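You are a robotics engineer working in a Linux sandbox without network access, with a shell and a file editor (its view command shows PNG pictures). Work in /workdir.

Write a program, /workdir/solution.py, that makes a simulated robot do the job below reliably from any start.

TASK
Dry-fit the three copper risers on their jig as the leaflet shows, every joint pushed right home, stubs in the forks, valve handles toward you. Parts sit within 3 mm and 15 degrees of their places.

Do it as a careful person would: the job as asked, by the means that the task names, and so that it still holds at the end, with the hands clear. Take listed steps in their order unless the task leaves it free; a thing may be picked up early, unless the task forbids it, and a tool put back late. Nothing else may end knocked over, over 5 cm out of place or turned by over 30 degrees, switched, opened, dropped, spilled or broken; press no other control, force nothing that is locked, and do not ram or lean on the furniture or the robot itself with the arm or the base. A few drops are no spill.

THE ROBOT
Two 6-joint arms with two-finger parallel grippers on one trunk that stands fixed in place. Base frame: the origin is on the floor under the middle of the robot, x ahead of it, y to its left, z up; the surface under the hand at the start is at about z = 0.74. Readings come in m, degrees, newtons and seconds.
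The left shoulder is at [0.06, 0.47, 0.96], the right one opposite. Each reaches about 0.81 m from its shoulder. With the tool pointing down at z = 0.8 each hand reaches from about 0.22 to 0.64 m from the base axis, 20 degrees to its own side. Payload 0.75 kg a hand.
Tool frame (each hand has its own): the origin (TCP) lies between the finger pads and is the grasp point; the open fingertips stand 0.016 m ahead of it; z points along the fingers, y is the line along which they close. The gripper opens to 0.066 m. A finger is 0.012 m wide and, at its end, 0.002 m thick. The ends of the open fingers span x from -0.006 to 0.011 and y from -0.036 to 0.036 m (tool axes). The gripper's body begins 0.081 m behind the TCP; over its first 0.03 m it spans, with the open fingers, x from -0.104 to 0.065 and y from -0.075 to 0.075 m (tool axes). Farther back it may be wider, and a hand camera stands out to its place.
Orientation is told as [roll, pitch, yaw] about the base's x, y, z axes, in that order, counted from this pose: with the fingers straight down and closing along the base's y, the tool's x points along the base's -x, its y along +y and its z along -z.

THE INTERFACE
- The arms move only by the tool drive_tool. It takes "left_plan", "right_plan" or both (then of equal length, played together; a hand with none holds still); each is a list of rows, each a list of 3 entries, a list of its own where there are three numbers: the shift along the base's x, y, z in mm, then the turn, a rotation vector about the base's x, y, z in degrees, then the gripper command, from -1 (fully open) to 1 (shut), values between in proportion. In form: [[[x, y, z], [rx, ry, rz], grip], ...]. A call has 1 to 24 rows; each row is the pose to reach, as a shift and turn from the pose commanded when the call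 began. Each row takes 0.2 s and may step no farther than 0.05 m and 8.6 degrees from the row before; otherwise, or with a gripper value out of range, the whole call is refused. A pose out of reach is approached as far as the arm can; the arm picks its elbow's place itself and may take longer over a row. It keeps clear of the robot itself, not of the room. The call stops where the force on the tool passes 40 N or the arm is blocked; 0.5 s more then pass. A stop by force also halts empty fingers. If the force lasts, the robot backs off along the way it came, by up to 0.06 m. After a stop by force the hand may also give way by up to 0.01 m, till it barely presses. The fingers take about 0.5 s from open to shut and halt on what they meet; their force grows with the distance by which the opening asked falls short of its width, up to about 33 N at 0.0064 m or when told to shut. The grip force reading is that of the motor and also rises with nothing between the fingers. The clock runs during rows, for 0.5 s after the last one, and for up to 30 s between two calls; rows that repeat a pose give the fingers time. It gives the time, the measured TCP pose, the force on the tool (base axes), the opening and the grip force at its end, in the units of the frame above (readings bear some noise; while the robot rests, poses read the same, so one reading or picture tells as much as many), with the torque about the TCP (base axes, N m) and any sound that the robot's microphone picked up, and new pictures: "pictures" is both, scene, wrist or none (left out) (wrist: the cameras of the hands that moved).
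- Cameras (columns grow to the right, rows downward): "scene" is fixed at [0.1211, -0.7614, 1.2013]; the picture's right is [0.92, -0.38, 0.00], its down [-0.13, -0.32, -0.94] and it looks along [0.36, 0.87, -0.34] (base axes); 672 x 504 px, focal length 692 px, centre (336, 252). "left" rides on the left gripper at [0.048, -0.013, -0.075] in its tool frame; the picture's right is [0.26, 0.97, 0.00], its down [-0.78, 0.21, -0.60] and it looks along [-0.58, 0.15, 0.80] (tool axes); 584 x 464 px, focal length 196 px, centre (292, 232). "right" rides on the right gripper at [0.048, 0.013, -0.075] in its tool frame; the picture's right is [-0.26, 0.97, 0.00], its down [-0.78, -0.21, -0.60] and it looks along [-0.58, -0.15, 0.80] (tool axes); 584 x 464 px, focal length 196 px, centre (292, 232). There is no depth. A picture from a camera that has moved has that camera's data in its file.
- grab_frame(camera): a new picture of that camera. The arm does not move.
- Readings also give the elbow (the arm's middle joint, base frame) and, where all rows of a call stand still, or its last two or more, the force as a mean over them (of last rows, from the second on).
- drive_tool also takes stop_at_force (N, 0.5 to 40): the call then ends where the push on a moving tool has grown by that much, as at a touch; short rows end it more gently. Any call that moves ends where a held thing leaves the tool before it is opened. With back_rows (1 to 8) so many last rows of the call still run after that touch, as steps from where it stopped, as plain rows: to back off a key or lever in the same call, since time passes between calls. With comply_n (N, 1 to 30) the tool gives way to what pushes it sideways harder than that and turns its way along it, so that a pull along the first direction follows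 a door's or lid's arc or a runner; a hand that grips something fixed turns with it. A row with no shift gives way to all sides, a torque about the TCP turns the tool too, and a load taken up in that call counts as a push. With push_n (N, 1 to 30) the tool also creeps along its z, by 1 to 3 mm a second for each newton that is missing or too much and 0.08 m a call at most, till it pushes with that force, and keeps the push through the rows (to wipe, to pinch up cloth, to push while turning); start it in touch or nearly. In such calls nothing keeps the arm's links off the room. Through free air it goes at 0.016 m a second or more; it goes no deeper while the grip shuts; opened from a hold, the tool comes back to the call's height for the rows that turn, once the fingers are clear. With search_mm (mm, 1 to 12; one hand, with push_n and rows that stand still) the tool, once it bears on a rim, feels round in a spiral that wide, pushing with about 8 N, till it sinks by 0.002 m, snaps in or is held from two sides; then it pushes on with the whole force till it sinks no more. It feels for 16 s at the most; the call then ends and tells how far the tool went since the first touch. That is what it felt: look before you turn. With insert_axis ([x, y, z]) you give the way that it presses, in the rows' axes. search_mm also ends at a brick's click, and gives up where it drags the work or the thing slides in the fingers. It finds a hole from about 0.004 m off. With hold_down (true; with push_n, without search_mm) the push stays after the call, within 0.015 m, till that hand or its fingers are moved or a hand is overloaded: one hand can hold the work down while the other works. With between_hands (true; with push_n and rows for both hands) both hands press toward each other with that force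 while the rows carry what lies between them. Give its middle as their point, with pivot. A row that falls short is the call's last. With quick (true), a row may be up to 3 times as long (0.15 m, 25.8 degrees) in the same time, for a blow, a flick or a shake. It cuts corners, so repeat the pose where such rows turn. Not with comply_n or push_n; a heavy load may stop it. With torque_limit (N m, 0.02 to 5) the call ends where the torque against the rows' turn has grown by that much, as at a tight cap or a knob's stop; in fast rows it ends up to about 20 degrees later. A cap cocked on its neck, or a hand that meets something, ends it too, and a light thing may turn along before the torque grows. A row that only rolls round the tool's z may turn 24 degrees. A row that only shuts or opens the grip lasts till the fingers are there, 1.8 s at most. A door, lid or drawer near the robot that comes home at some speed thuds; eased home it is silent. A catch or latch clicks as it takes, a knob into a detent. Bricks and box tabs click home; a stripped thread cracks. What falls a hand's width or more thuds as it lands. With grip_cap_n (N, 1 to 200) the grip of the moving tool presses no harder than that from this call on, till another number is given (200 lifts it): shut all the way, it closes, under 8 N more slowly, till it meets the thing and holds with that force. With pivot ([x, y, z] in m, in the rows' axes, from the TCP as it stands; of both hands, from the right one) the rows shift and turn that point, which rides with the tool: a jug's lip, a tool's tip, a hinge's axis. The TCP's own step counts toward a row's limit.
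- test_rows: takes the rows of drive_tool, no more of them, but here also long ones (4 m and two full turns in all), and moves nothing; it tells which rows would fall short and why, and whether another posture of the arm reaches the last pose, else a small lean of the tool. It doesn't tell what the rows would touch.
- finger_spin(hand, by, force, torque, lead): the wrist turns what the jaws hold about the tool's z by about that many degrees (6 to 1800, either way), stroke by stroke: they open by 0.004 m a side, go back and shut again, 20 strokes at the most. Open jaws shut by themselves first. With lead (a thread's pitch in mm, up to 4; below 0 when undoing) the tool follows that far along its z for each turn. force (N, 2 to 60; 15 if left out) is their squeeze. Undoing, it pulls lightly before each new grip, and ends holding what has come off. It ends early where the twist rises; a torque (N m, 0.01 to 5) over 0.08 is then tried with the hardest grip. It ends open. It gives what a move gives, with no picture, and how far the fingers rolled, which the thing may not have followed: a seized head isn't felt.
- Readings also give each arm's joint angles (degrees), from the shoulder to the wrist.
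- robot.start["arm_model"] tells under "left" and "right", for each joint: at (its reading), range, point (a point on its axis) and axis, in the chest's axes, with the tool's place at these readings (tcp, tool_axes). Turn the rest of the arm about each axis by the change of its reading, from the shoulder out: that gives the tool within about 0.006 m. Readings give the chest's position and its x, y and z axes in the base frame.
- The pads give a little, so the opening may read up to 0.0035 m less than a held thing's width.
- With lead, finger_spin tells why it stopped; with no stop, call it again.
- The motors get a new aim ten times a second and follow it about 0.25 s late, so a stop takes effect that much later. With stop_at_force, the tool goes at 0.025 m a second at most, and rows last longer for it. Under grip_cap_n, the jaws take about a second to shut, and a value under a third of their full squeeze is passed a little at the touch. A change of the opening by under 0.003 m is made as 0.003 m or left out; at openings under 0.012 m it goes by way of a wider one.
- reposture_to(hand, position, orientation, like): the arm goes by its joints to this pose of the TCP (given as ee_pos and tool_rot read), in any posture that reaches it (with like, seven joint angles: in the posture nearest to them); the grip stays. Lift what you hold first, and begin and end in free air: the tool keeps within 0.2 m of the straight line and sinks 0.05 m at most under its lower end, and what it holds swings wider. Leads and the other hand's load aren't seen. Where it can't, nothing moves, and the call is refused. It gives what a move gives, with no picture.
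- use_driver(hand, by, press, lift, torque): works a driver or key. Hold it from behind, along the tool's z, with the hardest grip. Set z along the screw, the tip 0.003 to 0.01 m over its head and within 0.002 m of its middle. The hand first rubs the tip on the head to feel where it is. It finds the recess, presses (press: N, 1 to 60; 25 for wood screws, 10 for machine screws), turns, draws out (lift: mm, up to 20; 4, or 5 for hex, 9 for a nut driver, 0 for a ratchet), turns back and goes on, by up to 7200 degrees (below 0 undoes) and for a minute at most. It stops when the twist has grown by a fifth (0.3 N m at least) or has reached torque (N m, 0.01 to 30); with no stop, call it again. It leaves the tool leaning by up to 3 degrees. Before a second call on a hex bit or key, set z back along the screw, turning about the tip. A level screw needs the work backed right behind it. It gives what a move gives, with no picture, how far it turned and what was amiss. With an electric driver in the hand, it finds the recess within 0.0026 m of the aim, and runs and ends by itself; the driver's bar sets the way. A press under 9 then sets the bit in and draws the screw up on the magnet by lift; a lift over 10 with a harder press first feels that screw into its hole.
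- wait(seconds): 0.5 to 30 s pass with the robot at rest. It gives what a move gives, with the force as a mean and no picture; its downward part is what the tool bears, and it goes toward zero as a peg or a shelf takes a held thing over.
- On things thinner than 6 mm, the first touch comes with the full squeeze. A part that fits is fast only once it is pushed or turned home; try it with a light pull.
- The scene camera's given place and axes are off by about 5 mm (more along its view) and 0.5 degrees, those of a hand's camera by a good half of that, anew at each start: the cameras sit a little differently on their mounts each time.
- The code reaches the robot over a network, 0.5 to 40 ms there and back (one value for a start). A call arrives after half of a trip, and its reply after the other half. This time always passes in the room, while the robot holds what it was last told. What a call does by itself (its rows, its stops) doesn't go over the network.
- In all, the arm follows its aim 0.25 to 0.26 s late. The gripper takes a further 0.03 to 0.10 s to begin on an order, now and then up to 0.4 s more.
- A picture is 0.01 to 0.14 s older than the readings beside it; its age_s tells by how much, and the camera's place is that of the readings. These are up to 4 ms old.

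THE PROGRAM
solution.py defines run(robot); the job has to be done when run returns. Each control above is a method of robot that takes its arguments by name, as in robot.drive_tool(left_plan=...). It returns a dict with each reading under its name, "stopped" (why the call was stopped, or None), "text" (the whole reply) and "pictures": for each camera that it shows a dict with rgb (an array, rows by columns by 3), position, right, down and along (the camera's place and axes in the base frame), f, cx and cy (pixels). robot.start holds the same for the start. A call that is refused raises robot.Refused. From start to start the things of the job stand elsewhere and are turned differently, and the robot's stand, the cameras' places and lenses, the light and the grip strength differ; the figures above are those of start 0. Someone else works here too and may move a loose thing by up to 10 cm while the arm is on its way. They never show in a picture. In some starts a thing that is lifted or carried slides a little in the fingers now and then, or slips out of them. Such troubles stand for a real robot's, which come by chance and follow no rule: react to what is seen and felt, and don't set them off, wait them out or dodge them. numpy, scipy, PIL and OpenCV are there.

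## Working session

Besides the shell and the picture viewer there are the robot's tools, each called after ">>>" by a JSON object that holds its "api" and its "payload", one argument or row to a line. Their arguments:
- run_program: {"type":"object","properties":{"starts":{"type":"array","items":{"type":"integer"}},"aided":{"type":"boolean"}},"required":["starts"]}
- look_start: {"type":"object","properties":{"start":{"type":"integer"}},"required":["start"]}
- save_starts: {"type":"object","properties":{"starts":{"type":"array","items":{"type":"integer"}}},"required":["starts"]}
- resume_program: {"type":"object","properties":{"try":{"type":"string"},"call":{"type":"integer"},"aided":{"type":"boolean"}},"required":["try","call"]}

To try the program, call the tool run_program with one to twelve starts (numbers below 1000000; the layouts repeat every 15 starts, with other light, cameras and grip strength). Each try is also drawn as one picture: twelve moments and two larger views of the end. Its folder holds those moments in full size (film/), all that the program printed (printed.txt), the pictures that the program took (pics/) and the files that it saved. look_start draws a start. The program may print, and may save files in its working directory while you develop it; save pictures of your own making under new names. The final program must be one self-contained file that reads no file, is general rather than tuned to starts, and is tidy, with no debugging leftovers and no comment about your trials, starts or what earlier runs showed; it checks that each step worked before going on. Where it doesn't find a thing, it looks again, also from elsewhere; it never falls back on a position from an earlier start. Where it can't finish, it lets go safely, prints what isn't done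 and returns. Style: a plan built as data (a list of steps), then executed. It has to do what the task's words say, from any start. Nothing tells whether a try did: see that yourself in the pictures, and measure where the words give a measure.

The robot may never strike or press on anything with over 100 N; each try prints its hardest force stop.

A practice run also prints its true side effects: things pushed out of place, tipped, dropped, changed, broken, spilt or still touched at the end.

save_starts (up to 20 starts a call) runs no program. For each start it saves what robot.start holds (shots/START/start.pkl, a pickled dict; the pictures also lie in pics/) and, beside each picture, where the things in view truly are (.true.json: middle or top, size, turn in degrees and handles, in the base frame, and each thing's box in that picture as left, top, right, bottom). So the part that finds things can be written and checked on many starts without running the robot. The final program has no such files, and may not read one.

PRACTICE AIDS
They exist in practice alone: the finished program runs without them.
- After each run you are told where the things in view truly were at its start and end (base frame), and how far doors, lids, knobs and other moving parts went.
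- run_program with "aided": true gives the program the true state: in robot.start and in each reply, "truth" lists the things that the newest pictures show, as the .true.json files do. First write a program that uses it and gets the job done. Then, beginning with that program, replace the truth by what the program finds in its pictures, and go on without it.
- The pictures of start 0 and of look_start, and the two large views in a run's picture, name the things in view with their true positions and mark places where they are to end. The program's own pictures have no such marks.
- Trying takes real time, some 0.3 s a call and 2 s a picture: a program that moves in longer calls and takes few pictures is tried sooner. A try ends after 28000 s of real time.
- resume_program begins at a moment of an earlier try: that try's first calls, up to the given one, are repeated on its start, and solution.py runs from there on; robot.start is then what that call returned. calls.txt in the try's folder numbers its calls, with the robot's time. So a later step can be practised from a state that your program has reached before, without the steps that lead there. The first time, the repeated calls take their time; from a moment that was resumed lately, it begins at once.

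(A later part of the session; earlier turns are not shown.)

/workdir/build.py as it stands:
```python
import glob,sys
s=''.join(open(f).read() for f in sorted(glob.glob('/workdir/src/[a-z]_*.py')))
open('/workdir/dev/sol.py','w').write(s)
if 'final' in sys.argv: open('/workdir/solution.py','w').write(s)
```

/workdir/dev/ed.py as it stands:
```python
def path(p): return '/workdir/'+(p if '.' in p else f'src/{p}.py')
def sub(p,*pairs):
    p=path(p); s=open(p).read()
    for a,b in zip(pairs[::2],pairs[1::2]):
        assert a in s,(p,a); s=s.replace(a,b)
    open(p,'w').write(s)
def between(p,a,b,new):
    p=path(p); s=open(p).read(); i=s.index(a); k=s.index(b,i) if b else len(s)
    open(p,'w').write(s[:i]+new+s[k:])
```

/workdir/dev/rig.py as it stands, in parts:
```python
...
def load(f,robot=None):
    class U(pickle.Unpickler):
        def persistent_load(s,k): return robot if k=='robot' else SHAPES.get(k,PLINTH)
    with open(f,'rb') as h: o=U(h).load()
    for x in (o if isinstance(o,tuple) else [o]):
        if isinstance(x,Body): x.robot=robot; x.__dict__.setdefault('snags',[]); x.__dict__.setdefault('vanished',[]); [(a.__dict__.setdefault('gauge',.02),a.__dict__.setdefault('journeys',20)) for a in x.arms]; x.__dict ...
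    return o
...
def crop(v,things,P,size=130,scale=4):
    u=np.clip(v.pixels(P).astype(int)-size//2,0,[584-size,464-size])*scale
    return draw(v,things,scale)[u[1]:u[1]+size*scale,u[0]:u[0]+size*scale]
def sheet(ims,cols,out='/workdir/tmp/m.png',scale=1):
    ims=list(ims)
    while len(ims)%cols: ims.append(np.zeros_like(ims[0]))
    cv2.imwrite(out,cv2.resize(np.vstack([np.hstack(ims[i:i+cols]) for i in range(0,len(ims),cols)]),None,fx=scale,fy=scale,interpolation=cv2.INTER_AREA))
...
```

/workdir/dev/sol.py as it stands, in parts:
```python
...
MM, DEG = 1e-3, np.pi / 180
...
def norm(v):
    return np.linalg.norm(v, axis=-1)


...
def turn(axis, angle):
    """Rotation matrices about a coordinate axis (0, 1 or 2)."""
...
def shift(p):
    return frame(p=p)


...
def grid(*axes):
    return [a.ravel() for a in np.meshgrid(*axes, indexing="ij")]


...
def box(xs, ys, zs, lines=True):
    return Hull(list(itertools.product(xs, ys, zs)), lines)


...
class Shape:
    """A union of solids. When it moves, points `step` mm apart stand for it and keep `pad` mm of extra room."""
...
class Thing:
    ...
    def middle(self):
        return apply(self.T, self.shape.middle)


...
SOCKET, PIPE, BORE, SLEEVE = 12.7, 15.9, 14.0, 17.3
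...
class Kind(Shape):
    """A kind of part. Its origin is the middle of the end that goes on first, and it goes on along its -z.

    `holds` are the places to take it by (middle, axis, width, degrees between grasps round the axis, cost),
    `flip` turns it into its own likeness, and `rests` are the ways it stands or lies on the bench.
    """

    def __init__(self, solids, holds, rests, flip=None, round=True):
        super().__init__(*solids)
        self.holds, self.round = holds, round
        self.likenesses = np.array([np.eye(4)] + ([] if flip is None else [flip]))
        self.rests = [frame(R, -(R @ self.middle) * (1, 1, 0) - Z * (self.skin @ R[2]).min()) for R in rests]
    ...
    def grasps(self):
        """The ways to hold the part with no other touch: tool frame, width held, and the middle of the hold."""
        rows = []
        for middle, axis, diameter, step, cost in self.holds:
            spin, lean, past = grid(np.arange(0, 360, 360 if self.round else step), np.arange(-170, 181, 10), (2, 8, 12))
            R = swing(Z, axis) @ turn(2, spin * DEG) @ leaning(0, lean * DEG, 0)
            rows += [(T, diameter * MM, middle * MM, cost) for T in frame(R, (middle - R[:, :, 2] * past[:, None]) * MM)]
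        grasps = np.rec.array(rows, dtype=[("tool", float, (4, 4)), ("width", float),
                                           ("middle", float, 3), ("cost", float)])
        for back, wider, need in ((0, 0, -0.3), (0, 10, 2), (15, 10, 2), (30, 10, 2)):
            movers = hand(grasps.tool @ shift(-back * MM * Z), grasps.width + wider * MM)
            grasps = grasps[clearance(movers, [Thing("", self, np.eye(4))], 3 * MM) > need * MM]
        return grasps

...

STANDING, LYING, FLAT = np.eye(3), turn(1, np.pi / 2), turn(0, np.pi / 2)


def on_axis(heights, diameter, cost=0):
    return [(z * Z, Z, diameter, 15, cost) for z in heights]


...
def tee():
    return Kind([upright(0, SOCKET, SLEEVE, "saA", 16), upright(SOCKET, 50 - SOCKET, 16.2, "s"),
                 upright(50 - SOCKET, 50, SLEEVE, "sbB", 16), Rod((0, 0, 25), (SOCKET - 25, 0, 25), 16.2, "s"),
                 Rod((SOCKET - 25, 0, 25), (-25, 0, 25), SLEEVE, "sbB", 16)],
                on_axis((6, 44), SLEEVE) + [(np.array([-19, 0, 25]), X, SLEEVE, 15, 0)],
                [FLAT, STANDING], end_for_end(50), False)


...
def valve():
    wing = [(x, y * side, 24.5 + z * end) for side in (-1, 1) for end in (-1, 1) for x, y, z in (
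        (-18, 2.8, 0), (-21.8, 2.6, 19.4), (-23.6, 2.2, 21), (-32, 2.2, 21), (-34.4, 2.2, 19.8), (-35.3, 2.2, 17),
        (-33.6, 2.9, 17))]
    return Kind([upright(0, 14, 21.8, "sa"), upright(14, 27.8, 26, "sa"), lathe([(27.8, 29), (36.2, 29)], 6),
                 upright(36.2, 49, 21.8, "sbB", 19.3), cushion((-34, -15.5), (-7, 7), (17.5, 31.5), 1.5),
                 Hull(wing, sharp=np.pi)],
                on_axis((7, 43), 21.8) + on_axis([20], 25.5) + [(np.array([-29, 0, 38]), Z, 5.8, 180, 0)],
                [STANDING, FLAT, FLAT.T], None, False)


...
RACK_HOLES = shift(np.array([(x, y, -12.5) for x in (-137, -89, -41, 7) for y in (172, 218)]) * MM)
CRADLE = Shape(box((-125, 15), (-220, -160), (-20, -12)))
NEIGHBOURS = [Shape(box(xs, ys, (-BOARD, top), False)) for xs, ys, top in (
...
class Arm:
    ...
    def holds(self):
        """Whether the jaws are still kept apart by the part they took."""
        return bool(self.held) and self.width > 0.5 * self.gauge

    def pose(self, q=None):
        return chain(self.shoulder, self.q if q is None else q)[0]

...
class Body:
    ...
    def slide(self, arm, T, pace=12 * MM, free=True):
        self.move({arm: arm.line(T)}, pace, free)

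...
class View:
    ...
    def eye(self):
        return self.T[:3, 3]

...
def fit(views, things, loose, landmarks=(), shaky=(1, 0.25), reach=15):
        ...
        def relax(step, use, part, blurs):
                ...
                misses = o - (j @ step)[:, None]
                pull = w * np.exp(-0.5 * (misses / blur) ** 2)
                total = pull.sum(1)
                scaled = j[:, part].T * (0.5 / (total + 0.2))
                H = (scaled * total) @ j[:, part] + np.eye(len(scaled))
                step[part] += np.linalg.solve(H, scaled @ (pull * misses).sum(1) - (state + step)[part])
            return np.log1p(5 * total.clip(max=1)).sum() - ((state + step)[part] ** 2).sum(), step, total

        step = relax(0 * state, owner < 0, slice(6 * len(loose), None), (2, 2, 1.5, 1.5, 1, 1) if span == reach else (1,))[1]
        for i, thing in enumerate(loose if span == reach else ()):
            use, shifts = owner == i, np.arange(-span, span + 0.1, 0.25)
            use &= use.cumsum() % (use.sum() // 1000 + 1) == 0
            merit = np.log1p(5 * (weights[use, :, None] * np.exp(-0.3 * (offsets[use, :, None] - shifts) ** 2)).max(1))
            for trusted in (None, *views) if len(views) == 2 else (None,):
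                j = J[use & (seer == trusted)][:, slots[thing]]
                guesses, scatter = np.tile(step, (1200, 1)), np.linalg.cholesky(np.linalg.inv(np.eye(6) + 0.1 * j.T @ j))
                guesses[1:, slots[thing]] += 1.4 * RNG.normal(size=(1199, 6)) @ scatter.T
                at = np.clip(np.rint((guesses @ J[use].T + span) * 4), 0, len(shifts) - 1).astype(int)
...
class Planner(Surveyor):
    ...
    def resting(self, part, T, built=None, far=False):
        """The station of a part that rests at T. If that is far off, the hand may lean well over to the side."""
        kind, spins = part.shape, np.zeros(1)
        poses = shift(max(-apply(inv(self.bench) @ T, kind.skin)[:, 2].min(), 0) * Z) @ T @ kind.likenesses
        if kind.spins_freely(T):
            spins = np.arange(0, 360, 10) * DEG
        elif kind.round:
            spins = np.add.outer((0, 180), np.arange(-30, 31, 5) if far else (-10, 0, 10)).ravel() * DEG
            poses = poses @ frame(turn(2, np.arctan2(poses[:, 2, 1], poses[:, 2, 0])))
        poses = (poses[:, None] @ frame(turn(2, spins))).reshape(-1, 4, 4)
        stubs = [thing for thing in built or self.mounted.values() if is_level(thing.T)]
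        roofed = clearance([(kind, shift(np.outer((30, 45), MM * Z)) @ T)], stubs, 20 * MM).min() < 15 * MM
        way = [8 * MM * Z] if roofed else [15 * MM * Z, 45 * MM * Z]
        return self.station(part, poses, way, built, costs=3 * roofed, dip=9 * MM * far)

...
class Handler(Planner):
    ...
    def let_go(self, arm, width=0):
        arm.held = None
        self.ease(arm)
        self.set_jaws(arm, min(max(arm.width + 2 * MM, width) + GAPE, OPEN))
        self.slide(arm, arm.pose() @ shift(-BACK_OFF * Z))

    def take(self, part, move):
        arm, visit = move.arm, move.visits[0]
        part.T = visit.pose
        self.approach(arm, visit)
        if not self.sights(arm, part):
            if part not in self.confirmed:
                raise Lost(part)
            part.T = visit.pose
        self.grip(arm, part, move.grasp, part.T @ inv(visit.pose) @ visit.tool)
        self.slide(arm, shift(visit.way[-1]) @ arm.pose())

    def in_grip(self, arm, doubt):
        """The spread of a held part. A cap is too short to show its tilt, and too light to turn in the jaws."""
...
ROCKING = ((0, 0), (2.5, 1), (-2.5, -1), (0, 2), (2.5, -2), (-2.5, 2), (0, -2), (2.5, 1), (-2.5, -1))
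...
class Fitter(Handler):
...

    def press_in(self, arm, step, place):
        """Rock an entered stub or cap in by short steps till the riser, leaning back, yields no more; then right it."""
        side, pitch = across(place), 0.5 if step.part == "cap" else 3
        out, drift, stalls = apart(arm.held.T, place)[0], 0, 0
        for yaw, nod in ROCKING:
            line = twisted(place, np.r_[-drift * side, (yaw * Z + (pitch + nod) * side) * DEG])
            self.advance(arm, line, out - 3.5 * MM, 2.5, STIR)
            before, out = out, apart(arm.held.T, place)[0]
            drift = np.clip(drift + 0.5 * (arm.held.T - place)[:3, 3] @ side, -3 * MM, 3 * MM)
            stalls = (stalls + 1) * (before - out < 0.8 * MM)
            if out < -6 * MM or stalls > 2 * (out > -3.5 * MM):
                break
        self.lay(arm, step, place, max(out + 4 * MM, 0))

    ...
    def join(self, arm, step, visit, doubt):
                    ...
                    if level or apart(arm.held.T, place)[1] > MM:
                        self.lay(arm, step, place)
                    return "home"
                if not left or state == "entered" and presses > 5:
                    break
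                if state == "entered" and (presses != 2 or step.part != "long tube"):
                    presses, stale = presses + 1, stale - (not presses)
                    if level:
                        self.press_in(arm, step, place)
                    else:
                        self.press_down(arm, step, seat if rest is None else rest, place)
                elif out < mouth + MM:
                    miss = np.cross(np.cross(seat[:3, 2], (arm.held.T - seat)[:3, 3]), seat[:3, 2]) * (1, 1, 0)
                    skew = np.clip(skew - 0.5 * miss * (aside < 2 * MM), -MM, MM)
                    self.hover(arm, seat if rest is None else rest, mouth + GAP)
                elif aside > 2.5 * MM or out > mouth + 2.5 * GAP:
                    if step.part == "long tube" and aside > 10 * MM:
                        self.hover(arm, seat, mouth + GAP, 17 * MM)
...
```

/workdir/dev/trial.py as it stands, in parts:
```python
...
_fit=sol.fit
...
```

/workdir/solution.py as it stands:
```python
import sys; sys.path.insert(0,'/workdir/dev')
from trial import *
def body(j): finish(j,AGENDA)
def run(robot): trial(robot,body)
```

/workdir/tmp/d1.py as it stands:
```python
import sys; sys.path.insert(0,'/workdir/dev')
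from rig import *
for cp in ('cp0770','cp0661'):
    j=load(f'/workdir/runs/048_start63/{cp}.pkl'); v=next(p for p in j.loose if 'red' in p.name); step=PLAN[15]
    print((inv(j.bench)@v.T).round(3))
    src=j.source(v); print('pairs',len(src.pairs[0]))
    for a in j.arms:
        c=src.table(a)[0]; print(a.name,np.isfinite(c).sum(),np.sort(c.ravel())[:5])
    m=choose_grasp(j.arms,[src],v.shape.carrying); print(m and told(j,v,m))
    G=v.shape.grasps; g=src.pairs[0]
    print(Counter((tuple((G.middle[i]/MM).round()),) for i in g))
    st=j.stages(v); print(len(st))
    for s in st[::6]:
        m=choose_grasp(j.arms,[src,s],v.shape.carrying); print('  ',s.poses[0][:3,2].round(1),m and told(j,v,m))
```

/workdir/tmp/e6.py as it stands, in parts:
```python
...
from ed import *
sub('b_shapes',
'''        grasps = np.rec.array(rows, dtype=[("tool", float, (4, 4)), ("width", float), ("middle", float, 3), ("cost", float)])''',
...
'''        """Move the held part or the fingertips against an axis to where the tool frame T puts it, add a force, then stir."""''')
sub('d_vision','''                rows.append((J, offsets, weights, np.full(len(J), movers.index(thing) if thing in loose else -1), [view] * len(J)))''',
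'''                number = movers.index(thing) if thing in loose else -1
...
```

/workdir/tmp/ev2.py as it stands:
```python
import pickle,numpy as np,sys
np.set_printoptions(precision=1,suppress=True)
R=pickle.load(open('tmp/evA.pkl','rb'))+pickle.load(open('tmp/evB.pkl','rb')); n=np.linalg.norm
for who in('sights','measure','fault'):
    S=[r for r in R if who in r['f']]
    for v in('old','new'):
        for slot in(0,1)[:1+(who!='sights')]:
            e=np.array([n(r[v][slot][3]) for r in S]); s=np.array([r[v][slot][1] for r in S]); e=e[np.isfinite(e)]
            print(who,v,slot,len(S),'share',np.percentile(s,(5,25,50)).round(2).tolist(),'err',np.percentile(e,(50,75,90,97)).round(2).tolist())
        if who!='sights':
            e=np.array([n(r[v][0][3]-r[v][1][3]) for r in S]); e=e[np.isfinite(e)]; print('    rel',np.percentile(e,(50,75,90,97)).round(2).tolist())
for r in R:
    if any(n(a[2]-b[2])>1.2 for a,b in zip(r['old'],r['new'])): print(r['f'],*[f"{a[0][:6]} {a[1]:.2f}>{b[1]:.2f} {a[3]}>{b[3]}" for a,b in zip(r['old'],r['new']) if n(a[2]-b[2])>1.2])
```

```bash
cd /workdir && cp -r src tmp/src_048b && cat > tmp/e1.py <<'EOF'
import sys; sys.path.insert(0,'/workdir/dev')
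from ed import *
sub('b_shapes',
"(middle, axis, width, degrees between grasps round the axis, cost),","(middle, axis, width, the hand's turns round the axis, cost),",
"for middle, axis, diameter, step, cost in self.holds:","for middle, axis, diameter, spins, cost in self.holds:",
"grid(np.arange(0, 360, 360 if self.round else step), np.arange(-170, 181, 10), (2, 8, 12))","grid(0 if self.round else spins, np.arange(-170, 181, 10), (2, 8, 12))",
"STANDING, LYING, FLAT = np.eye(3), turn(1, np.pi / 2), turn(0, np.pi / 2)\n","STANDING, LYING, FLAT = np.eye(3), turn(1, np.pi / 2), turn(0, np.pi / 2)\nALL_ROUND = np.arange(0, 360, 15)\n",
"(z * Z, Z, diameter, 15, cost)","(z * Z, Z, diameter, ALL_ROUND, cost)",
"X, SLEEVE, 15, 0)","X, SLEEVE, ALL_ROUND, 0)",
"""                on_axis((7, 43), 21.8) + on_axis([20], 25.5) + [(np.array([-29, 0, 38]), Z, 5.8, 180, 0)],
""","""                on_axis((7, 43), 21.8) + on_axis([20], 25.5)
                + [(np.array([-29, 0, 38]), Z, 5.8, (0, 180), 0), (np.array([-11.2, 0, 24.5]), Z, 48.4, (90, 270), 3)],
""",
"CRADLE = Shape(box((-125, 15), (-220, -160), (-20, -12)))","""CRADLE = Shape(box((-125, 15), (-220, -160), (-20, -12)),
               *[box((x - 1.5, x + 1.5), (-214, -166), (-12, -7.5)) for x in (-112, -96.5, -63.5, -47.5, -15, 1)])""")
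sub('d_vision',"""        step = relax(0 * state, owner < 0, slice(6 * len(loose), None), (2, 2, 1.5, 1.5, 1, 1) if span == reach else (1,))[1]
""","""        cameras = slice(6 * len(loose), None)
        step = relax(0 * state, owner < 0, cameras, (2, 2, 1.5, 1.5, 1, 1) if span == reach else (1,))[1]
""")
sub('g_job',"way = [8 * MM * Z] if roofed else [15 * MM * Z, 45 * MM * Z]","way = np.outer((0, 8) if roofed else (0, 15, 45), MM * Z)")
sub('h_work',"""        self.slide(arm, shift(visit.way[-1]) @ arm.pose())

    def in_grip""","""        start = arm.pose()
        try:
            self.slide(arm, shift(visit.way[-1]) @ start)
        except Trouble:
            if arm.holds() and norm((arm.pose() - start)[:3, 3]) < 5 * MM:
                self.let_go(arm)
            raise

    def in_grip""",
"""    def take(self, part, move):
""","""    def take(self, part, move):
        \"\"\"Pick a part up. One that holds fast is let go again.\"\"\"
""",
"def press_in(self, arm, step, place):","def press_in(self, arm, step, place, pushes):",
"for yaw, nod in ROCKING:","for yaw, nod in ROCKING[:pushes]:",
"""                        self.press_in(arm, step, place)
""","""                        doubtful = step.part == "long tube" and out > mouth - 4 * MM
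                        self.press_in(arm, step, place, 2 if doubtful else len(ROCKING))
""")
EOF
python3 tmp/e1.py && python3 build.py && OMP_NUM_THREADS=1 timeout 500 python3 tmp/d1.py 2>&1 | cut -c1-200
```

```text
[[-1.    0.02 -0.02 -0.26]
 [-0.02  0.    1.    0.01]
 [ 0.02  1.   -0.    0.01]
 [ 0.    0.    0.    1.  ]]
pairs 58
left 39 [0. 0. 0. 0. 0.]
right 41 [0. 0. 0. 0. 0.]
red valve@[-252, 35] R c3.3 hold[-11, 0, 24] d8 az93/t50/r2
Counter({((np.float64(-11.0), np.float64(0.0), np.float64(24.0)),): 46, ((np.float64(0.0), np.float64(0.0), np.float64(7.0)),): 6, ((np.float64(0.0), np.float64(0.0), np.float64(43.0)),): 6})
108
   [ 0. -0.  1.] None
   [ 0. -0.  1.] None
   [ 0. -0.  1.] None
   [ 0. -1. -0.] None
   [ 0.9  0.5 -0. ] red valve@[-252, 35] R c3.3 hold[-11, 0, 24] d8 az99/t10/r8 > az32/t10/r1
   [-0.9  0.5  0. ] red valve@[-252, 35] L c3.7 hold[-11, 0, 24] d8 az-90/t40/r-2 > az-30/t40/r-0
   [ 0. -0.  1.] None
   [ 0. -0.  1.] None
   [ 0. -0.  1.] None
   [ 0. -1. -0.] None
   [ 0.9  0.5 -0. ] red valve@[-252, 35] R c3.3 hold[-11, 0, 24] d8 az95/t20/r-176 > az31/t20/r-179
   [-0.9  0.5  0. ] red valve@[-252, 35] R c3.3 hold[-11, 0, 24] d8 az-95/t10/r-7 > az-30/t10/r-1
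   [ 0. -0.  1.] red valve@[-252, 35] L c3.5 hold[-11, 0, 24] d8 az-90/t40/r178 > az-90/t50/r-0
   [ 0. -0.  1.] None
   [ 0. -0.  1.] None
   [ 0. -1. -0.] red valve@[-252, 35] L c3.3 hold[-11, 0, 24] d8 az-170/t1/r98 > az173/t0/r-98
   [ 0.9  0.5 -0. ] red valve@[-252, 35] L c3.3 hold[-11, 0, 24] d8 az-95/t10/r-7 > az-151/t10/r-1
   [-0.9  0.5  0. ] red valve@[-252, 35] L c3.3 hold[-11, 0, 24] d8 az-95/t10/r-7 > az-30/t10/r-1
[[-0.83 -0.    0.56 -0.24]
 [ 0.56 -0.01  0.83  0.11]
 [ 0.    1.    0.01  0.01]
 [ 0.    0.    0.    1.  ]]
pairs 54
left 51 [0. 0. 0. 0. 0.]
right 17 [0.   0.   0.05 0.07 0.1 ]
red valve@[-221, 123] L c3.3 hold[-11, 0, 24] d8 az-124/t39/r-1
Counter({((np.float64(-11.0), np.float64(0.0), np.float64(24.0)),): 48, ((np.float64(0.0), np.float64(0.0), np.float64(43.0)),): 4, ((np.float64(0.0), np.float64(0.0), np.float64(7.0)),): 2})
108
   [ 0. -0.  1.] None
   [ 0. -0.  1.] None
   [ 0. -0.  1.] None
   [ 0. -1. -0.] None
   [ 0.9  0.5 -0. ] red valve@[-221, 123] R c3.4 hold[-11, 0, 24] d8 az59/t11/r3 > az32/t10/r1
   [-0.9  0.5  0. ] red valve@[-221, 123] L c3.5 hold[-11, 0, 24] d8 az-124/t39/r-1 > az-30/t40/r-0
   [ 0. -0.  1.] None
   [ 0. -0.  1.] None
   [ 0. -0.  1.] None
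   [ 0. -1. -0.] None
   [ 0.9  0.5 -0. ] red valve@[-221, 123] R c3.3 hold[-11, 0, 24] d8 az58/t21/r1 > az31/t20/r1
   [-0.9  0.5  0. ] red valve@[-221, 123] L c3.3 hold[-11, 0, 24] d8 az-125/t29/r-1 > az-30/t30/r-0
   [ 0. -0.  1.] red valve@[-221, 123] L c5.8 hold[-11, 0, 24] d12 az-125/t29/r179 > az-90/t60/r-0
   [ 0. -0.  1.] None
   [ 0. -0.  1.] None
   [ 0. -1. -0.] red valve@[-221, 123] L c3.3 hold[-11, 0, 24] d8 az94/t1/r-142 > az173/t0/r82
   [ 0.9  0.5 -0. ] red valve@[-221, 123] L c3.3 hold[-11, 0, 24] d8 az-125/t19/r-1 > az-150/t20/r-1
   [-0.9  0.5  0. ] red valve@[-221, 123] L c3.3 hold[-11, 0, 24] d8 az-127/t9/r-3 > az-30/t10/r-1
```

```bash
cd /workdir && cat tmp/refit.py; cat tmp/ev.py; OMP_NUM_THREADS=1 python3 tmp/ev2.py | cut -c1-220 | head -70
```

```text
import sys; sys.path.insert(0,'/workdir/dev')
from rig import *
ims=[]
for a in sys.argv[1:]:
    run,f=a.split(':')
    for rep in range(4):
        V,things,loose,a_,k,seen=load(f'/workdir/runs/{run}/fits/{f}_sights.pkl')
        for v in V: v.rgb=cv2.imdecode(v.rgb,1)
        p=next(iter(loose)); m0=p.middle.copy(); T0=p.T
        if rep==3: loose={p:on_bench(p,5)}; k['reach']=25
        r=fit(V,things,loose,*a_,**k); print(a,rep,round(r[p],2),((p.middle-m0)/MM).round(1),(twist_between(T0,p.T)[3:]/DEG).round(),round(V[0].mat_share(p),2),(p.middle/MM).round(1))
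        if rep in(0,3): ims.append(crop(V[0],things,p.middle,220,2))
    print([t['centre'] for t in seen if 'long' in t['name']])
sheet(ims,4)
import sys; sys.path.insert(0,'/workdir/dev')
from rig import *
import glob,re,ast
from trial import kind_of,_fit
src=open('/workdir/tmp/sol_048.py').read(); node=next(n for n in ast.parse(src).body if getattr(n,'name','')=='fit')
G=dict(sol.__dict__); exec(ast.get_source_segment(src,node),G); FITS={'old':G['fit'],'new':_fit}
R=[]
for run in sys.argv[2:]:
    for f in sorted(glob.glob(f'/workdir/runs/{run}/fits/*')):
        row={'f':run[4:]+':'+os.path.basename(f)[:-4]}
        for name,F in FITS.items():
            V,things,loose,a,k,seen=load(f)
            for v in V: v.rgb=cv2.imdecode(v.rgb,1)
            jig=next(t for t in things if t.name=='jig').T; p=jig[:3,3]/MM; o=np.array([round((p[0]-545)/50)*50+545,round(p[1]/50)*50,758])
            r=F(V,things,loose,*a,**k); out=[]
            for t in loose:
                est=apply(inv(jig),t.middle)/MM; C=[np.array(s['centre'])*1e3-o for s in seen if kind_of(s)==t.name]
                d=min((est-c for c in C),key=norm,default=np.full(3,99.))
                out.append((t.name,r[t],est,d if norm(d)<12 else np.full(3,np.nan)))
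            row[name]=out
        R.append(row)
pickle.dump(R,open(sys.argv[1],'wb'))
sights old 0 102 share [0.42, 0.59, 0.69] err [1.56, 2.24, 2.99, 4.0]
sights new 0 102 share [0.55, 0.64, 0.71] err [1.68, 2.23, 3.0, 4.19]
measure old 0 312 share [0.46, 0.6, 0.67] err [0.87, 1.21, 1.59, 3.09]
measure old 1 312 share [0.47, 0.6, 0.69] err [0.88, 1.24, 1.84, 2.57]
    rel [1.08, 1.54, 2.38, 4.23]
measure new 0 312 share [0.53, 0.62, 0.69] err [0.87, 1.13, 1.8, 3.4]
measure new 1 312 share [0.51, 0.64, 0.71] err [0.86, 1.15, 1.58, 2.74]
    rel [0.93, 1.3, 2.27, 3.83]
fault old 0 100 share [0.54, 0.62, 0.68] err [1.26, 2.25, 2.98, 3.26]
fault old 1 100 share [0.38, 0.48, 0.62] err [0.94, 1.46, 2.01, 2.26]
    rel [1.22, 2.73, 4.21, 4.74]
fault new 0 100 share [0.55, 0.62, 0.69] err [1.29, 2.24, 3.59, 4.11]
fault new 1 100 share [0.46, 0.59, 0.66] err [0.94, 1.26, 1.69, 1.92]
    rel [1.28, 2.43, 3.69, 4.46]
start69:0149_measure medium 0.51>0.73 [ 1.5 -1.5  1. ]>[0.6 0.2 1. ]
start69:0155_measure medium 0.53>0.72 [ 1.2 -1.6  0.7]>[0.4 0.  0.7]
start69:0191_sights medium 0.36>0.69 [-1.9 -0.4  1.7]>[-0.4  1.5  1.9]
start69:0382_measure medium 0.55>0.57 [ 0.  -0.6  0.7]>[-0.1 -2.1  1.2]
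start69:0441_measure tee 0.48>0.61 [ 0.8  0.  -1.5]>[ 0.2 -0.4 -0.3]
start69:0469_sights long t 0.35>0.57 [ 1.1 -1.2 -0.2]>[-1.9 -2.3 -0.1]
start69:0494_measure long t 0.42>0.69 [ 0.2 -0.2  1.7]>[0.4 0.3 0.4]
start69:0503_measure tee 0.45>0.64 [-2.4 -0.3  0.1]>[ 0.1 -0.  -0. ]
start69:0516_fault long t 0.55>0.56 [0.1 0.3 0. ]>[ 0.  -0.9  0.7]
start69:0555_measure long t 0.47>0.68 [-0.   0.9  1.8]>[0.2 0.2 0.7]
start69:0588_measure elbow 0.31>0.21 [-9.6 -0.8 -4.6]>[nan nan nan]
start69:0592_measure elbow 0.05>0.28 [nan nan nan]>[nan nan nan]
start69:0598_measure elbow 0.33>0.28 [-7.6  1.7 -6.9]>[-6.   1.1 -6.6]
start69:0604_measure elbow 0.29>0.24 [nan nan nan]>[nan nan nan]
start69:0606_measure elbow 0.25>0.26 [nan nan nan]>[nan nan nan]
start69:0619_fault long t 0.13>0.18 [nan nan nan]>[nan nan nan]
start69:0627_fault long t 0.13>0.23 [nan nan nan]>[nan nan nan]
start69:0744_measure cap 0.55>0.53 [-0.5  0.8  0.4]>[-0.1  1.4 -1.6]
start69:0751_measure long t 0.61>0.68 [0.  0.5 1. ]>[1.3 0.4 1.2]
start69:0784_measure long t 0.58>0.66 [-1.4 -0.1  0.4]>[ 0.1 -0.   0.4]
start69:0796_fault cap 0.28>0.30 [nan nan nan]>[nan nan nan]
start69:0802_fault long t 0.48>0.62 [2.3 0.2 1.5]>[ 4.7 -0.4  1.5] cap 0.31>0.36 [nan nan nan]>[nan nan nan]
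start69:0808_fault tee 0.48>0.55 [ 0.2  0.7 -0.5]>[-0.2  0.3  0.7] long t 0.39>0.70 [1.9 0.3 1.1]>[ 0.2 -0.2  1. ]
start69:0824_measure long t 0.37>0.65 [ 0.8 -0.3  1.1]>[-0.3 -0.6  0.9]
start69:0827_measure long t 0.52>0.60 [5.1 0.  0.3]>[ 6.3 -0.2  0.6]
start69:0830_measure long t 0.57>0.50 [6.6 0.3 0.2]>[10.5 -0.5  0.7]
start69:0834_measure long t 0.67>0.68 [ 8.9 -0.1  1. ]>[10.5  0.   1.1]
start69:1327_sights red va 0.33>0.64 [-2.  -1.2 -0.4]>[-1.6  1.1  0.6]
start73:0083_measure medium 0.61>0.64 [-0.  -0.7 -1.8]>[ 0.4  1.7 -0.5]
start73:0117_measure medium 0.29>0.65 [ 1.3 -2.2 -0.4]>[0.6 0.2 0.8]
start73:0126_measure medium 0.59>0.64 [0.2 1.2 0.3]>[-0.2  2.5  0.4]
start73:0161_sights medium 0.48>0.87 [-2.5 -0.  -0.2]>[-0.2  1.1 -0.1]
start73:0178_measure medium 0.62>0.67 [-0.1  0.3  0.8]>[-0.9 -2.4  0.4]
start73:0183_measure medium 0.54>0.65 [-0.6 -2.1  0.1]>[-1.6 -5.  -0.2]
start73:0233_measure tee 0.53>0.77 [ 1.7  0.7 -0.2]>[ 0.8 -0.5  1.1]
start73:0236_measure tee 0.58>0.75 [1.3 0.8 0.1]>[ 0.6 -0.3  0.9]
start73:0247_measure medium 0.61>0.64 [0.3 0.4 1.3]>[0.3 0.5 2.9]
start73:0282_sights tee 0.49>0.61 [ 0.8 -0.9  0.3]>[ 0.6 -1.5  1.4]
start73:0292_measure tee 0.42>0.70 [ 0.2 -1.7  1.5]>[ 0.1 -0.7  0.5]
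start73:0295_measure tee 0.54>0.73 [ 0.3 -1.7  0.7]>[ 0.4 -0.5  0.4]
start73:0377_sights elbow 0.54>0.72 [ 0.3  0.1 -1.1]>[-0.4  0.2 -2.2]
start73:0394_measure medium 0.72>0.73 [-0.1 -0.4  0.4]>[0.1 0.9 0.4]
start73:0399_measure medium 0.78>0.76 [0.1 0.6 0.4]>[-0.2 -0.8  0.5] elbow 0.59>0.62 [ 0.   0.5 -0.4]>[ 0.5 -0.6 -0.3]
start73:0425_measure tee 0.47>0.64 [-1.5 -0.1  0.8]>[-0.2 -0.3  0.9]
start73:0476_measure tee 0.55>0.68 [-1.7 -0.1  1.1]>[-0.3 -0.4  1.1]
start73:0551_measure cap 0.43>0.47 [-0.2 -0.2 -0.8]>[ 0.4  0.3 -2.7]
start73:0565_measure long t 0.55>0.68 [-1.3 -0.   0.2]>[-3.5 -0.   1.1]
start73:0574_measure long t 0.69>0.77 [-1.4 -0.3  0.1]>[ 0.2 -0.1  0.5]
start73:0641_measure long t 0.68>0.67 [-0.7 -0.5  0.3]>[ 1.4 -0.4  0.3]
start73:0672_fault cap 0.54>0.68 [1.7 0.3 1.1]>[0.4 0.1 1.5]
start73:0681_fault cap 0.40>0.59 [1.3 0.6 1.2]>[0.1 0.9 0.8]
start73:0698_fault cap 0.40>0.73 [1.8 1.1 0.9]>[ 0.6 -1.   1.4]
start73:0701_fault cap 0.42>0.71 [ 1.7 -0.2  1.3]>[ 0.3 -1.   1.6]
start73:0704_fault long t 0.76>0.75 [-2.5  0.   0.6]>[-3.8 -0.   0.6] cap 0.44>0.73 [1.5 0.9 1.1]>[ 0.5 -0.9  1.5]
start73:0707_fault cap 0.46>0.67 [1.8 0.5 1.1]>[ 0.2 -1.   1.5]
start73:0710_fault long t 0.78>0.79 [-2.4 -0.   0.6]>[-3.6  0.   0.5] cap 0.39>0.68 [1.7 0.8 1. ]>[ 0.5 -0.8  1.3]
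```

```bash
cd /workdir && cat > tmp/rf2.py <<'EOF'
import sys; sys.path.insert(0,'/workdir/dev')
from rig import *
from trial import kind_of,_fit
ims=[]
for a in sys.argv[1:]:
    run,f=a.split(':'); import glob; fn=glob.glob(f'/workdir/runs/{run}/fits/{f}_*')[0]
    for rep in range(3):
        V,things,loose,a_,k,seen=load(fn)
        for v in V: v.rgb=cv2.imdecode(v.rgb,1)
        T0={p:p.middle.copy() for p in loose}
        r=_fit(V,things,loose,*a_,**k); print(a,rep,[(p.name,round(r[p],2),((p.middle-T0[p])/MM).round(1).tolist()) for p in loose])
    p=list(loose)[-1]; th=list(things)+[t for t in loose if t not in things]
    ims+=[crop(v,th,p.T[:3,3],170,3) for v in V]
sheet(ims,4)
EOF
OMP_NUM_THREADS=1 python3 tmp/rf2.py 048_start73:0183 048_start73:0178 048_start73:0126 048_start73:0551 2>&1 | cut -c1-200; grep -E "^\[(12[0-9]|17[0-9]|18[0-9]) " runs/048_start73/exp.txt | cut -c1-230; grep -n "def sheet" -A6 dev/rig.py
```

```text
048_start73:0183 0 [('flange', np.float64(0.58), [0.2, -0.1, 0.4]), ('medium tube', np.float64(0.68), [0.1, -2.1, 0.1])]
048_start73:0183 1 [('flange', np.float64(0.58), [0.2, -0.1, 0.4]), ('medium tube', np.float64(0.69), [0.1, -2.1, 0.1])]
048_start73:0183 2 [('flange', np.float64(0.54), [0.2, -0.1, 0.2]), ('medium tube', np.float64(0.66), [-1.4, -5.0, -0.2])]
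048_start73:0178 0 [('flange', np.float64(0.66), [0.1, -0.0, 0.6]), ('medium tube', np.float64(0.64), [0.8, 0.2, 0.8])]
048_start73:0178 1 [('flange', np.float64(0.63), [0.1, 0.0, 0.6]), ('medium tube', np.float64(0.66), [-0.2, -2.4, 0.4])]
048_start73:0178 2 [('flange', np.float64(0.66), [0.1, -0.0, 0.6]), ('medium tube', np.float64(0.64), [0.8, 0.2, 0.8])]
048_start73:0126 0 [('flange', np.float64(0.64), [0.2, -0.1, 0.3]), ('medium tube', np.float64(0.64), [-0.3, 2.8, -0.4])]
048_start73:0126 1 [('flange', np.float64(0.64), [0.2, -0.1, 0.3]), ('medium tube', np.float64(0.64), [-0.3, 2.8, -0.4])]
048_start73:0126 2 [('flange', np.float64(0.64), [0.2, -0.1, 0.3]), ('medium tube', np.float64(0.64), [-0.3, 2.8, -0.4])]
048_start73:0551 0 [('long tube', np.float64(0.71), [-1.1, -0.7, 1.6]), ('cap', np.float64(0.48), [1.4, 0.7, -3.1])]
048_start73:0551 1 [('long tube', np.float64(0.72), [-1.1, -0.7, 1.6]), ('cap', np.float64(0.48), [1.4, 0.7, -3.1])]
048_start73:0551 2 [('long tube', np.float64(0.72), [-1.0, -0.7, 1.5]), ('cap', np.float64(0.47), [1.4, 0.7, -3.2])]
[120 468s]      hover [16.7  0.9]
[122 470s]   meas [ 0.9  0.6 16.5] tilt 0 0.65 0.61 bias [ 0.2 -1.6  1.4] slip [-1.1  0.2 -6.1] [-0. -1.  1.] flan[0.1 -0.0 0.4|0 0 -0] medi(596,81,817 t1 y143)
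[122 470s]      hover [16.5  1.1]
[123 474s]      push to 9.7 0.5N -> 9.3 aside 0.3 [-8.8, 3.6, 2.2]
[124 480s]      push to 9.7 2.5N -> 2.1 aside 0.3 [-1.5, 0.4, 1.0]
[126 483s]   meas [-0.3  1.1  2.3] tilt 0 0.63 0.59 bias [ 0.1 -1.9  1.2] slip [-0.6  0.2 -6.4] [-0. -1.  0.] flan[0.2 -0.0 0.3|0 0 -0] medi(595,80,803 t1 y142)
[127 487s]      push to 1.0 2N -> -0.4 aside 0.8 [-8.1, 4.2, 2.3]
[128 491s]      push to -0.5 5N -> -0.6 aside 0.7 [1.5, -0.5, 10.5]
[129 497s]      lay [0.5 0.8 0.1]
[170 623s]   meas [-0.9  1.  27. ] tilt 0 0.68 0.66 bias [-0.4  0.8 -1. ] slip [0.6 0.1 1.1] [ 0. -1.  0.] flan[0.2 -0.1 0.6|-0 0 -0] medi(594,-79,824 t1 y-81)
[172 629s]      hover [16.3  0.3]
[174 631s]   meas [-0.2  0.1 15.9] tilt 0 0.67 0.66 bias [-0.6  0.8 -0.7] slip [0.7 0.2 1.3] [ 1. -1.  0.] flan[0.2 -0.0 0.6|-0 0 -0] medi(595,-80,813 t1 y-81)
[174 631s]      hover [15.9  0.2]
[175 635s]      push to 9.7 0.5N -> 11.0 aside 0.5 [-4.6, -1.3, 4.0]
[176 641s]      push to 9.7 2.5N -> 3.4 aside 1.5 [-2.3, -1.4, 2.8]
[178 642s]   meas [-0.3  0.2  3.8] tilt 3 0.63 0.56 bias [-0.5  1.  -1. ] slip [-0.4 -0.1  2.8] [ 1. -4. -0.] flan[0.1 0.0 0.6|-0 0 -0] medi(595,-81,801 t2 y-83)
[179 647s]      push to 1.0 2N -> 0.0 aside 0.4 [8.3, 4.0, -3.9]
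[180 650s]      push to -0.5 5N -> -0.2 aside 0.5 [8.2, 2.7, -0.4]
[181 654s]      lay [ 0.2 -0.3  1.1]
[183 656s]   meas [0.7 0.8 0.6] tilt 2 0.59 0.59 bias [-0.3  1.4 -0.8] slip [-1.4 -0.6  4.1] [ 1. -6. -1.] flan[0.2 -0.1 0.5|-0 0 -0] medi(595,-80,798 t0 y-82)
[184 660s]      lay [ 0.3 -0.3  1.1]
[189 666s]   fault None 0.69 0.73 flan[-0.2 -0.1 0.8|-0 -0 0] medi[-0.1 0.6 0.6|0 -0 0] rel -0.2 medi(595,-80,797 t0 y-82)
[189 666s] == mount return medium tube -> [] clock 434 cpu 76 mem 533
[189 671s] take tee@[-250, 201] L c8.4 hold[0, 0, 44] d12 az-76/t40/r1 > az-70/t50/r180 STAGE[-260, 260, 7]
53:def sheet(ims,cols,out='/workdir/tmp/m.png',scale=1):
54-    ims=list(ims)
55-    while len(ims)%cols: ims.append(np.zeros_like(ims[0]))
56-    cv2.imwrite(out,cv2.resize(np.vstack([np.hstack(ims[i:i+cols]) for i in range(0,len(ims),cols)]),None,fx=scale,fy=scale,interpolation=cv2.INTER_AREA))
57-def full(v,things,scale=1.3):
58-    im=cv2.resize(v.rgb[...,::-1],None,fx=scale,fy=scale,interpolation=cv2.INTER_CUBIC)
59-    for t in things:
```

View /workdir/tmp/m.png

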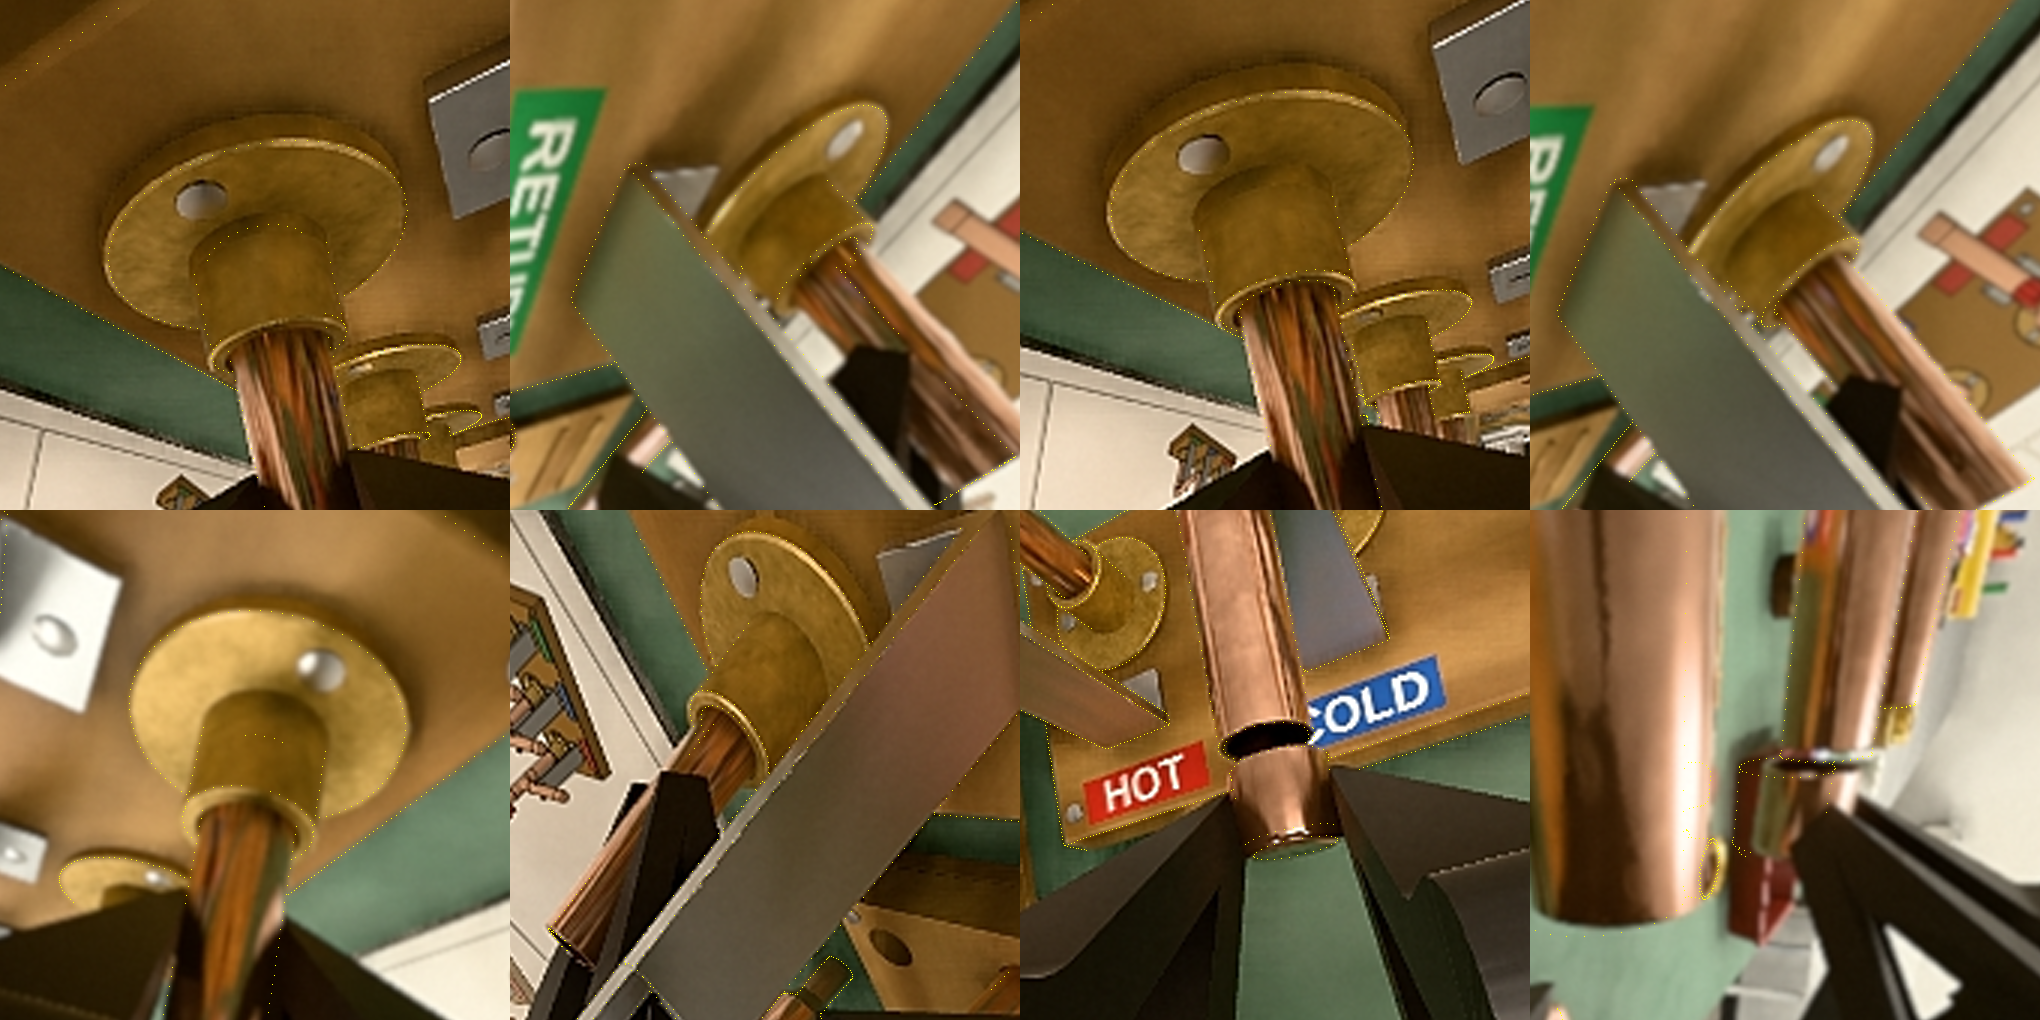

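```bash
cd /workdir && cat > tmp/ev3.py <<'EOF'
import pickle,numpy as np,collections
R=pickle.load(open('tmp/evA.pkl','rb'))+pickle.load(open('tmp/evB.pkl','rb'))
for who in('fault','measure','sights'):
  for slot in (0,1)[:1+(who!='sights')]:
    D=collections.defaultdict(list)
    for r in R:
        if who in r['f']:
            n,s,e,d=r['new'][slot]; D[n,bool(np.isfinite(d).all())].append(s)
    print(who,slot)
    for k in sorted(D): print('   ',k,len(D[k]),np.sort(D[k])[:6].round(2) if k[1] else np.sort(D[k])[::-1][:6].round(2))
EOF
python3 tmp/ev3.py
```

```text
fault 0
    ('blue valve', False) 3 [0.76 0.66 0.54]
    ('blue valve', True) 1 [0.74]
    ('elbow', True) 6 [0.54 0.56 0.6  0.62 0.63 0.68]
    ('flange', False) 12 [0.75 0.71 0.71 0.7  0.69 0.69]
    ('long tube', True) 40 [0.53 0.6  0.61 0.61 0.62 0.62]
    ('medium tube', True) 13 [0.52 0.6  0.63 0.64 0.67 0.67]
    ('red valve', True) 4 [0.55 0.64 0.77 0.79]
    ('short tube', True) 8 [0.56 0.61 0.69 0.69 0.7  0.74]
    ('tee', True) 13 [0.55 0.56 0.59 0.59 0.6  0.61]
fault 1
    ('arrester', False) 4 [0.61 0.59 0.56 0.45]
    ('arrester', True) 4 [0.48 0.48 0.61 0.67]
    ('blue valve', False) 3 [0.79 0.67 0.66]
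    ('blue valve', True) 1 [0.76]
    ('cap', False) 2 [0.36 0.3 ]
    ('cap', True) 38 [0.46 0.49 0.5  0.52 0.52 0.53]
    ('elbow', True) 5 [0.56 0.61 0.65 0.65 0.72]
    ('long tube', False) 2 [0.23 0.18]
    ('long tube', True) 13 [0.56 0.64 0.66 0.67 0.7  0.7 ]
    ('medium tube', True) 12 [0.62 0.67 0.68 0.68 0.68 0.68]
    ('red valve', True) 4 [0.57 0.67 0.75 0.78]
    ('short tube', True) 4 [0.63 0.72 0.78 0.86]
    ('tee', True) 8 [0.59 0.62 0.63 0.64 0.67 0.7 ]
measure 0
    ('blue valve', False) 4 [0.71 0.71 0.7  0.69]
    ('blue valve', True) 4 [0.75 0.75 0.75 0.76]
    ('elbow', False) 6 [0.32 0.3  0.28 0.26 0.24 0.21]
    ('elbow', True) 23 [0.28 0.3  0.48 0.51 0.57 0.58]
    ('flange', False) 86 [0.78 0.77 0.77 0.77 0.77 0.76]
    ('long tube', True) 46 [0.5  0.58 0.6  0.6  0.6  0.62]
    ('medium tube', True) 59 [0.47 0.5  0.52 0.56 0.57 0.58]
    ('red valve', True) 12 [0.53 0.54 0.55 0.56 0.76 0.76]
    ('short tube', True) 17 [0.6  0.61 0.62 0.62 0.64 0.65]
    ('tee', True) 55 [0.56 0.56 0.57 0.58 0.58 0.59]
measure 1
    ('arrester', False) 8 [0.69 0.68 0.62 0.59 0.54 0.54]
    ('arrester', True) 8 [0.53 0.54 0.56 0.57 0.58 0.61]
    ('blue valve', False) 4 [0.73 0.7  0.67 0.64]
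    ('blue valve', True) 4 [0.75 0.76 0.77 0.79]
    ('cap', True) 46 [0.39 0.42 0.43 0.43 0.44 0.44]
    ('elbow', True) 17 [0.52 0.56 0.57 0.57 0.58 0.62]
    ('long tube', True) 72 [0.61 0.61 0.64 0.64 0.65 0.65]
    ('medium tube', True) 86 [0.61 0.61 0.62 0.62 0.64 0.64]
    ('red valve', True) 9 [0.7  0.7  0.71 0.72 0.72 0.78]
    ('short tube', True) 16 [0.58 0.64 0.66 0.67 0.67 0.69]
    ('tee', True) 42 [0.61 0.61 0.63 0.64 0.65 0.66]
sights 0
    ('arrester', False) 3 [0.67 0.61 0.47]
    ('arrester', True) 5 [0.59 0.63 0.65 0.65 0.68]
    ('blue valve', False) 2 [0.81 0.79]
    ('blue valve', True) 2 [0.77 0.81]
    ('cap', True) 9 [0.64 0.67 0.7  0.72 0.73 0.74]
    ('elbow', True) 8 [0.69 0.71 0.71 0.72 0.72 0.73]
    ('long tube', False) 3 [0.67 0.56 0.56]
    ('long tube', True) 23 [0.55 0.57 0.58 0.59 0.61 0.62]
    ('medium tube', True) 16 [0.54 0.54 0.58 0.58 0.63 0.66]
    ('red valve', True) 5 [0.6  0.64 0.77 0.8  0.81]
    ('short tube', True) 7 [0.54 0.62 0.67 0.69 0.79 0.83]
    ('tee', False) 1 [0.]
    ('tee', True) 18 [0.58 0.6  0.61 0.65 0.66 0.66]
```

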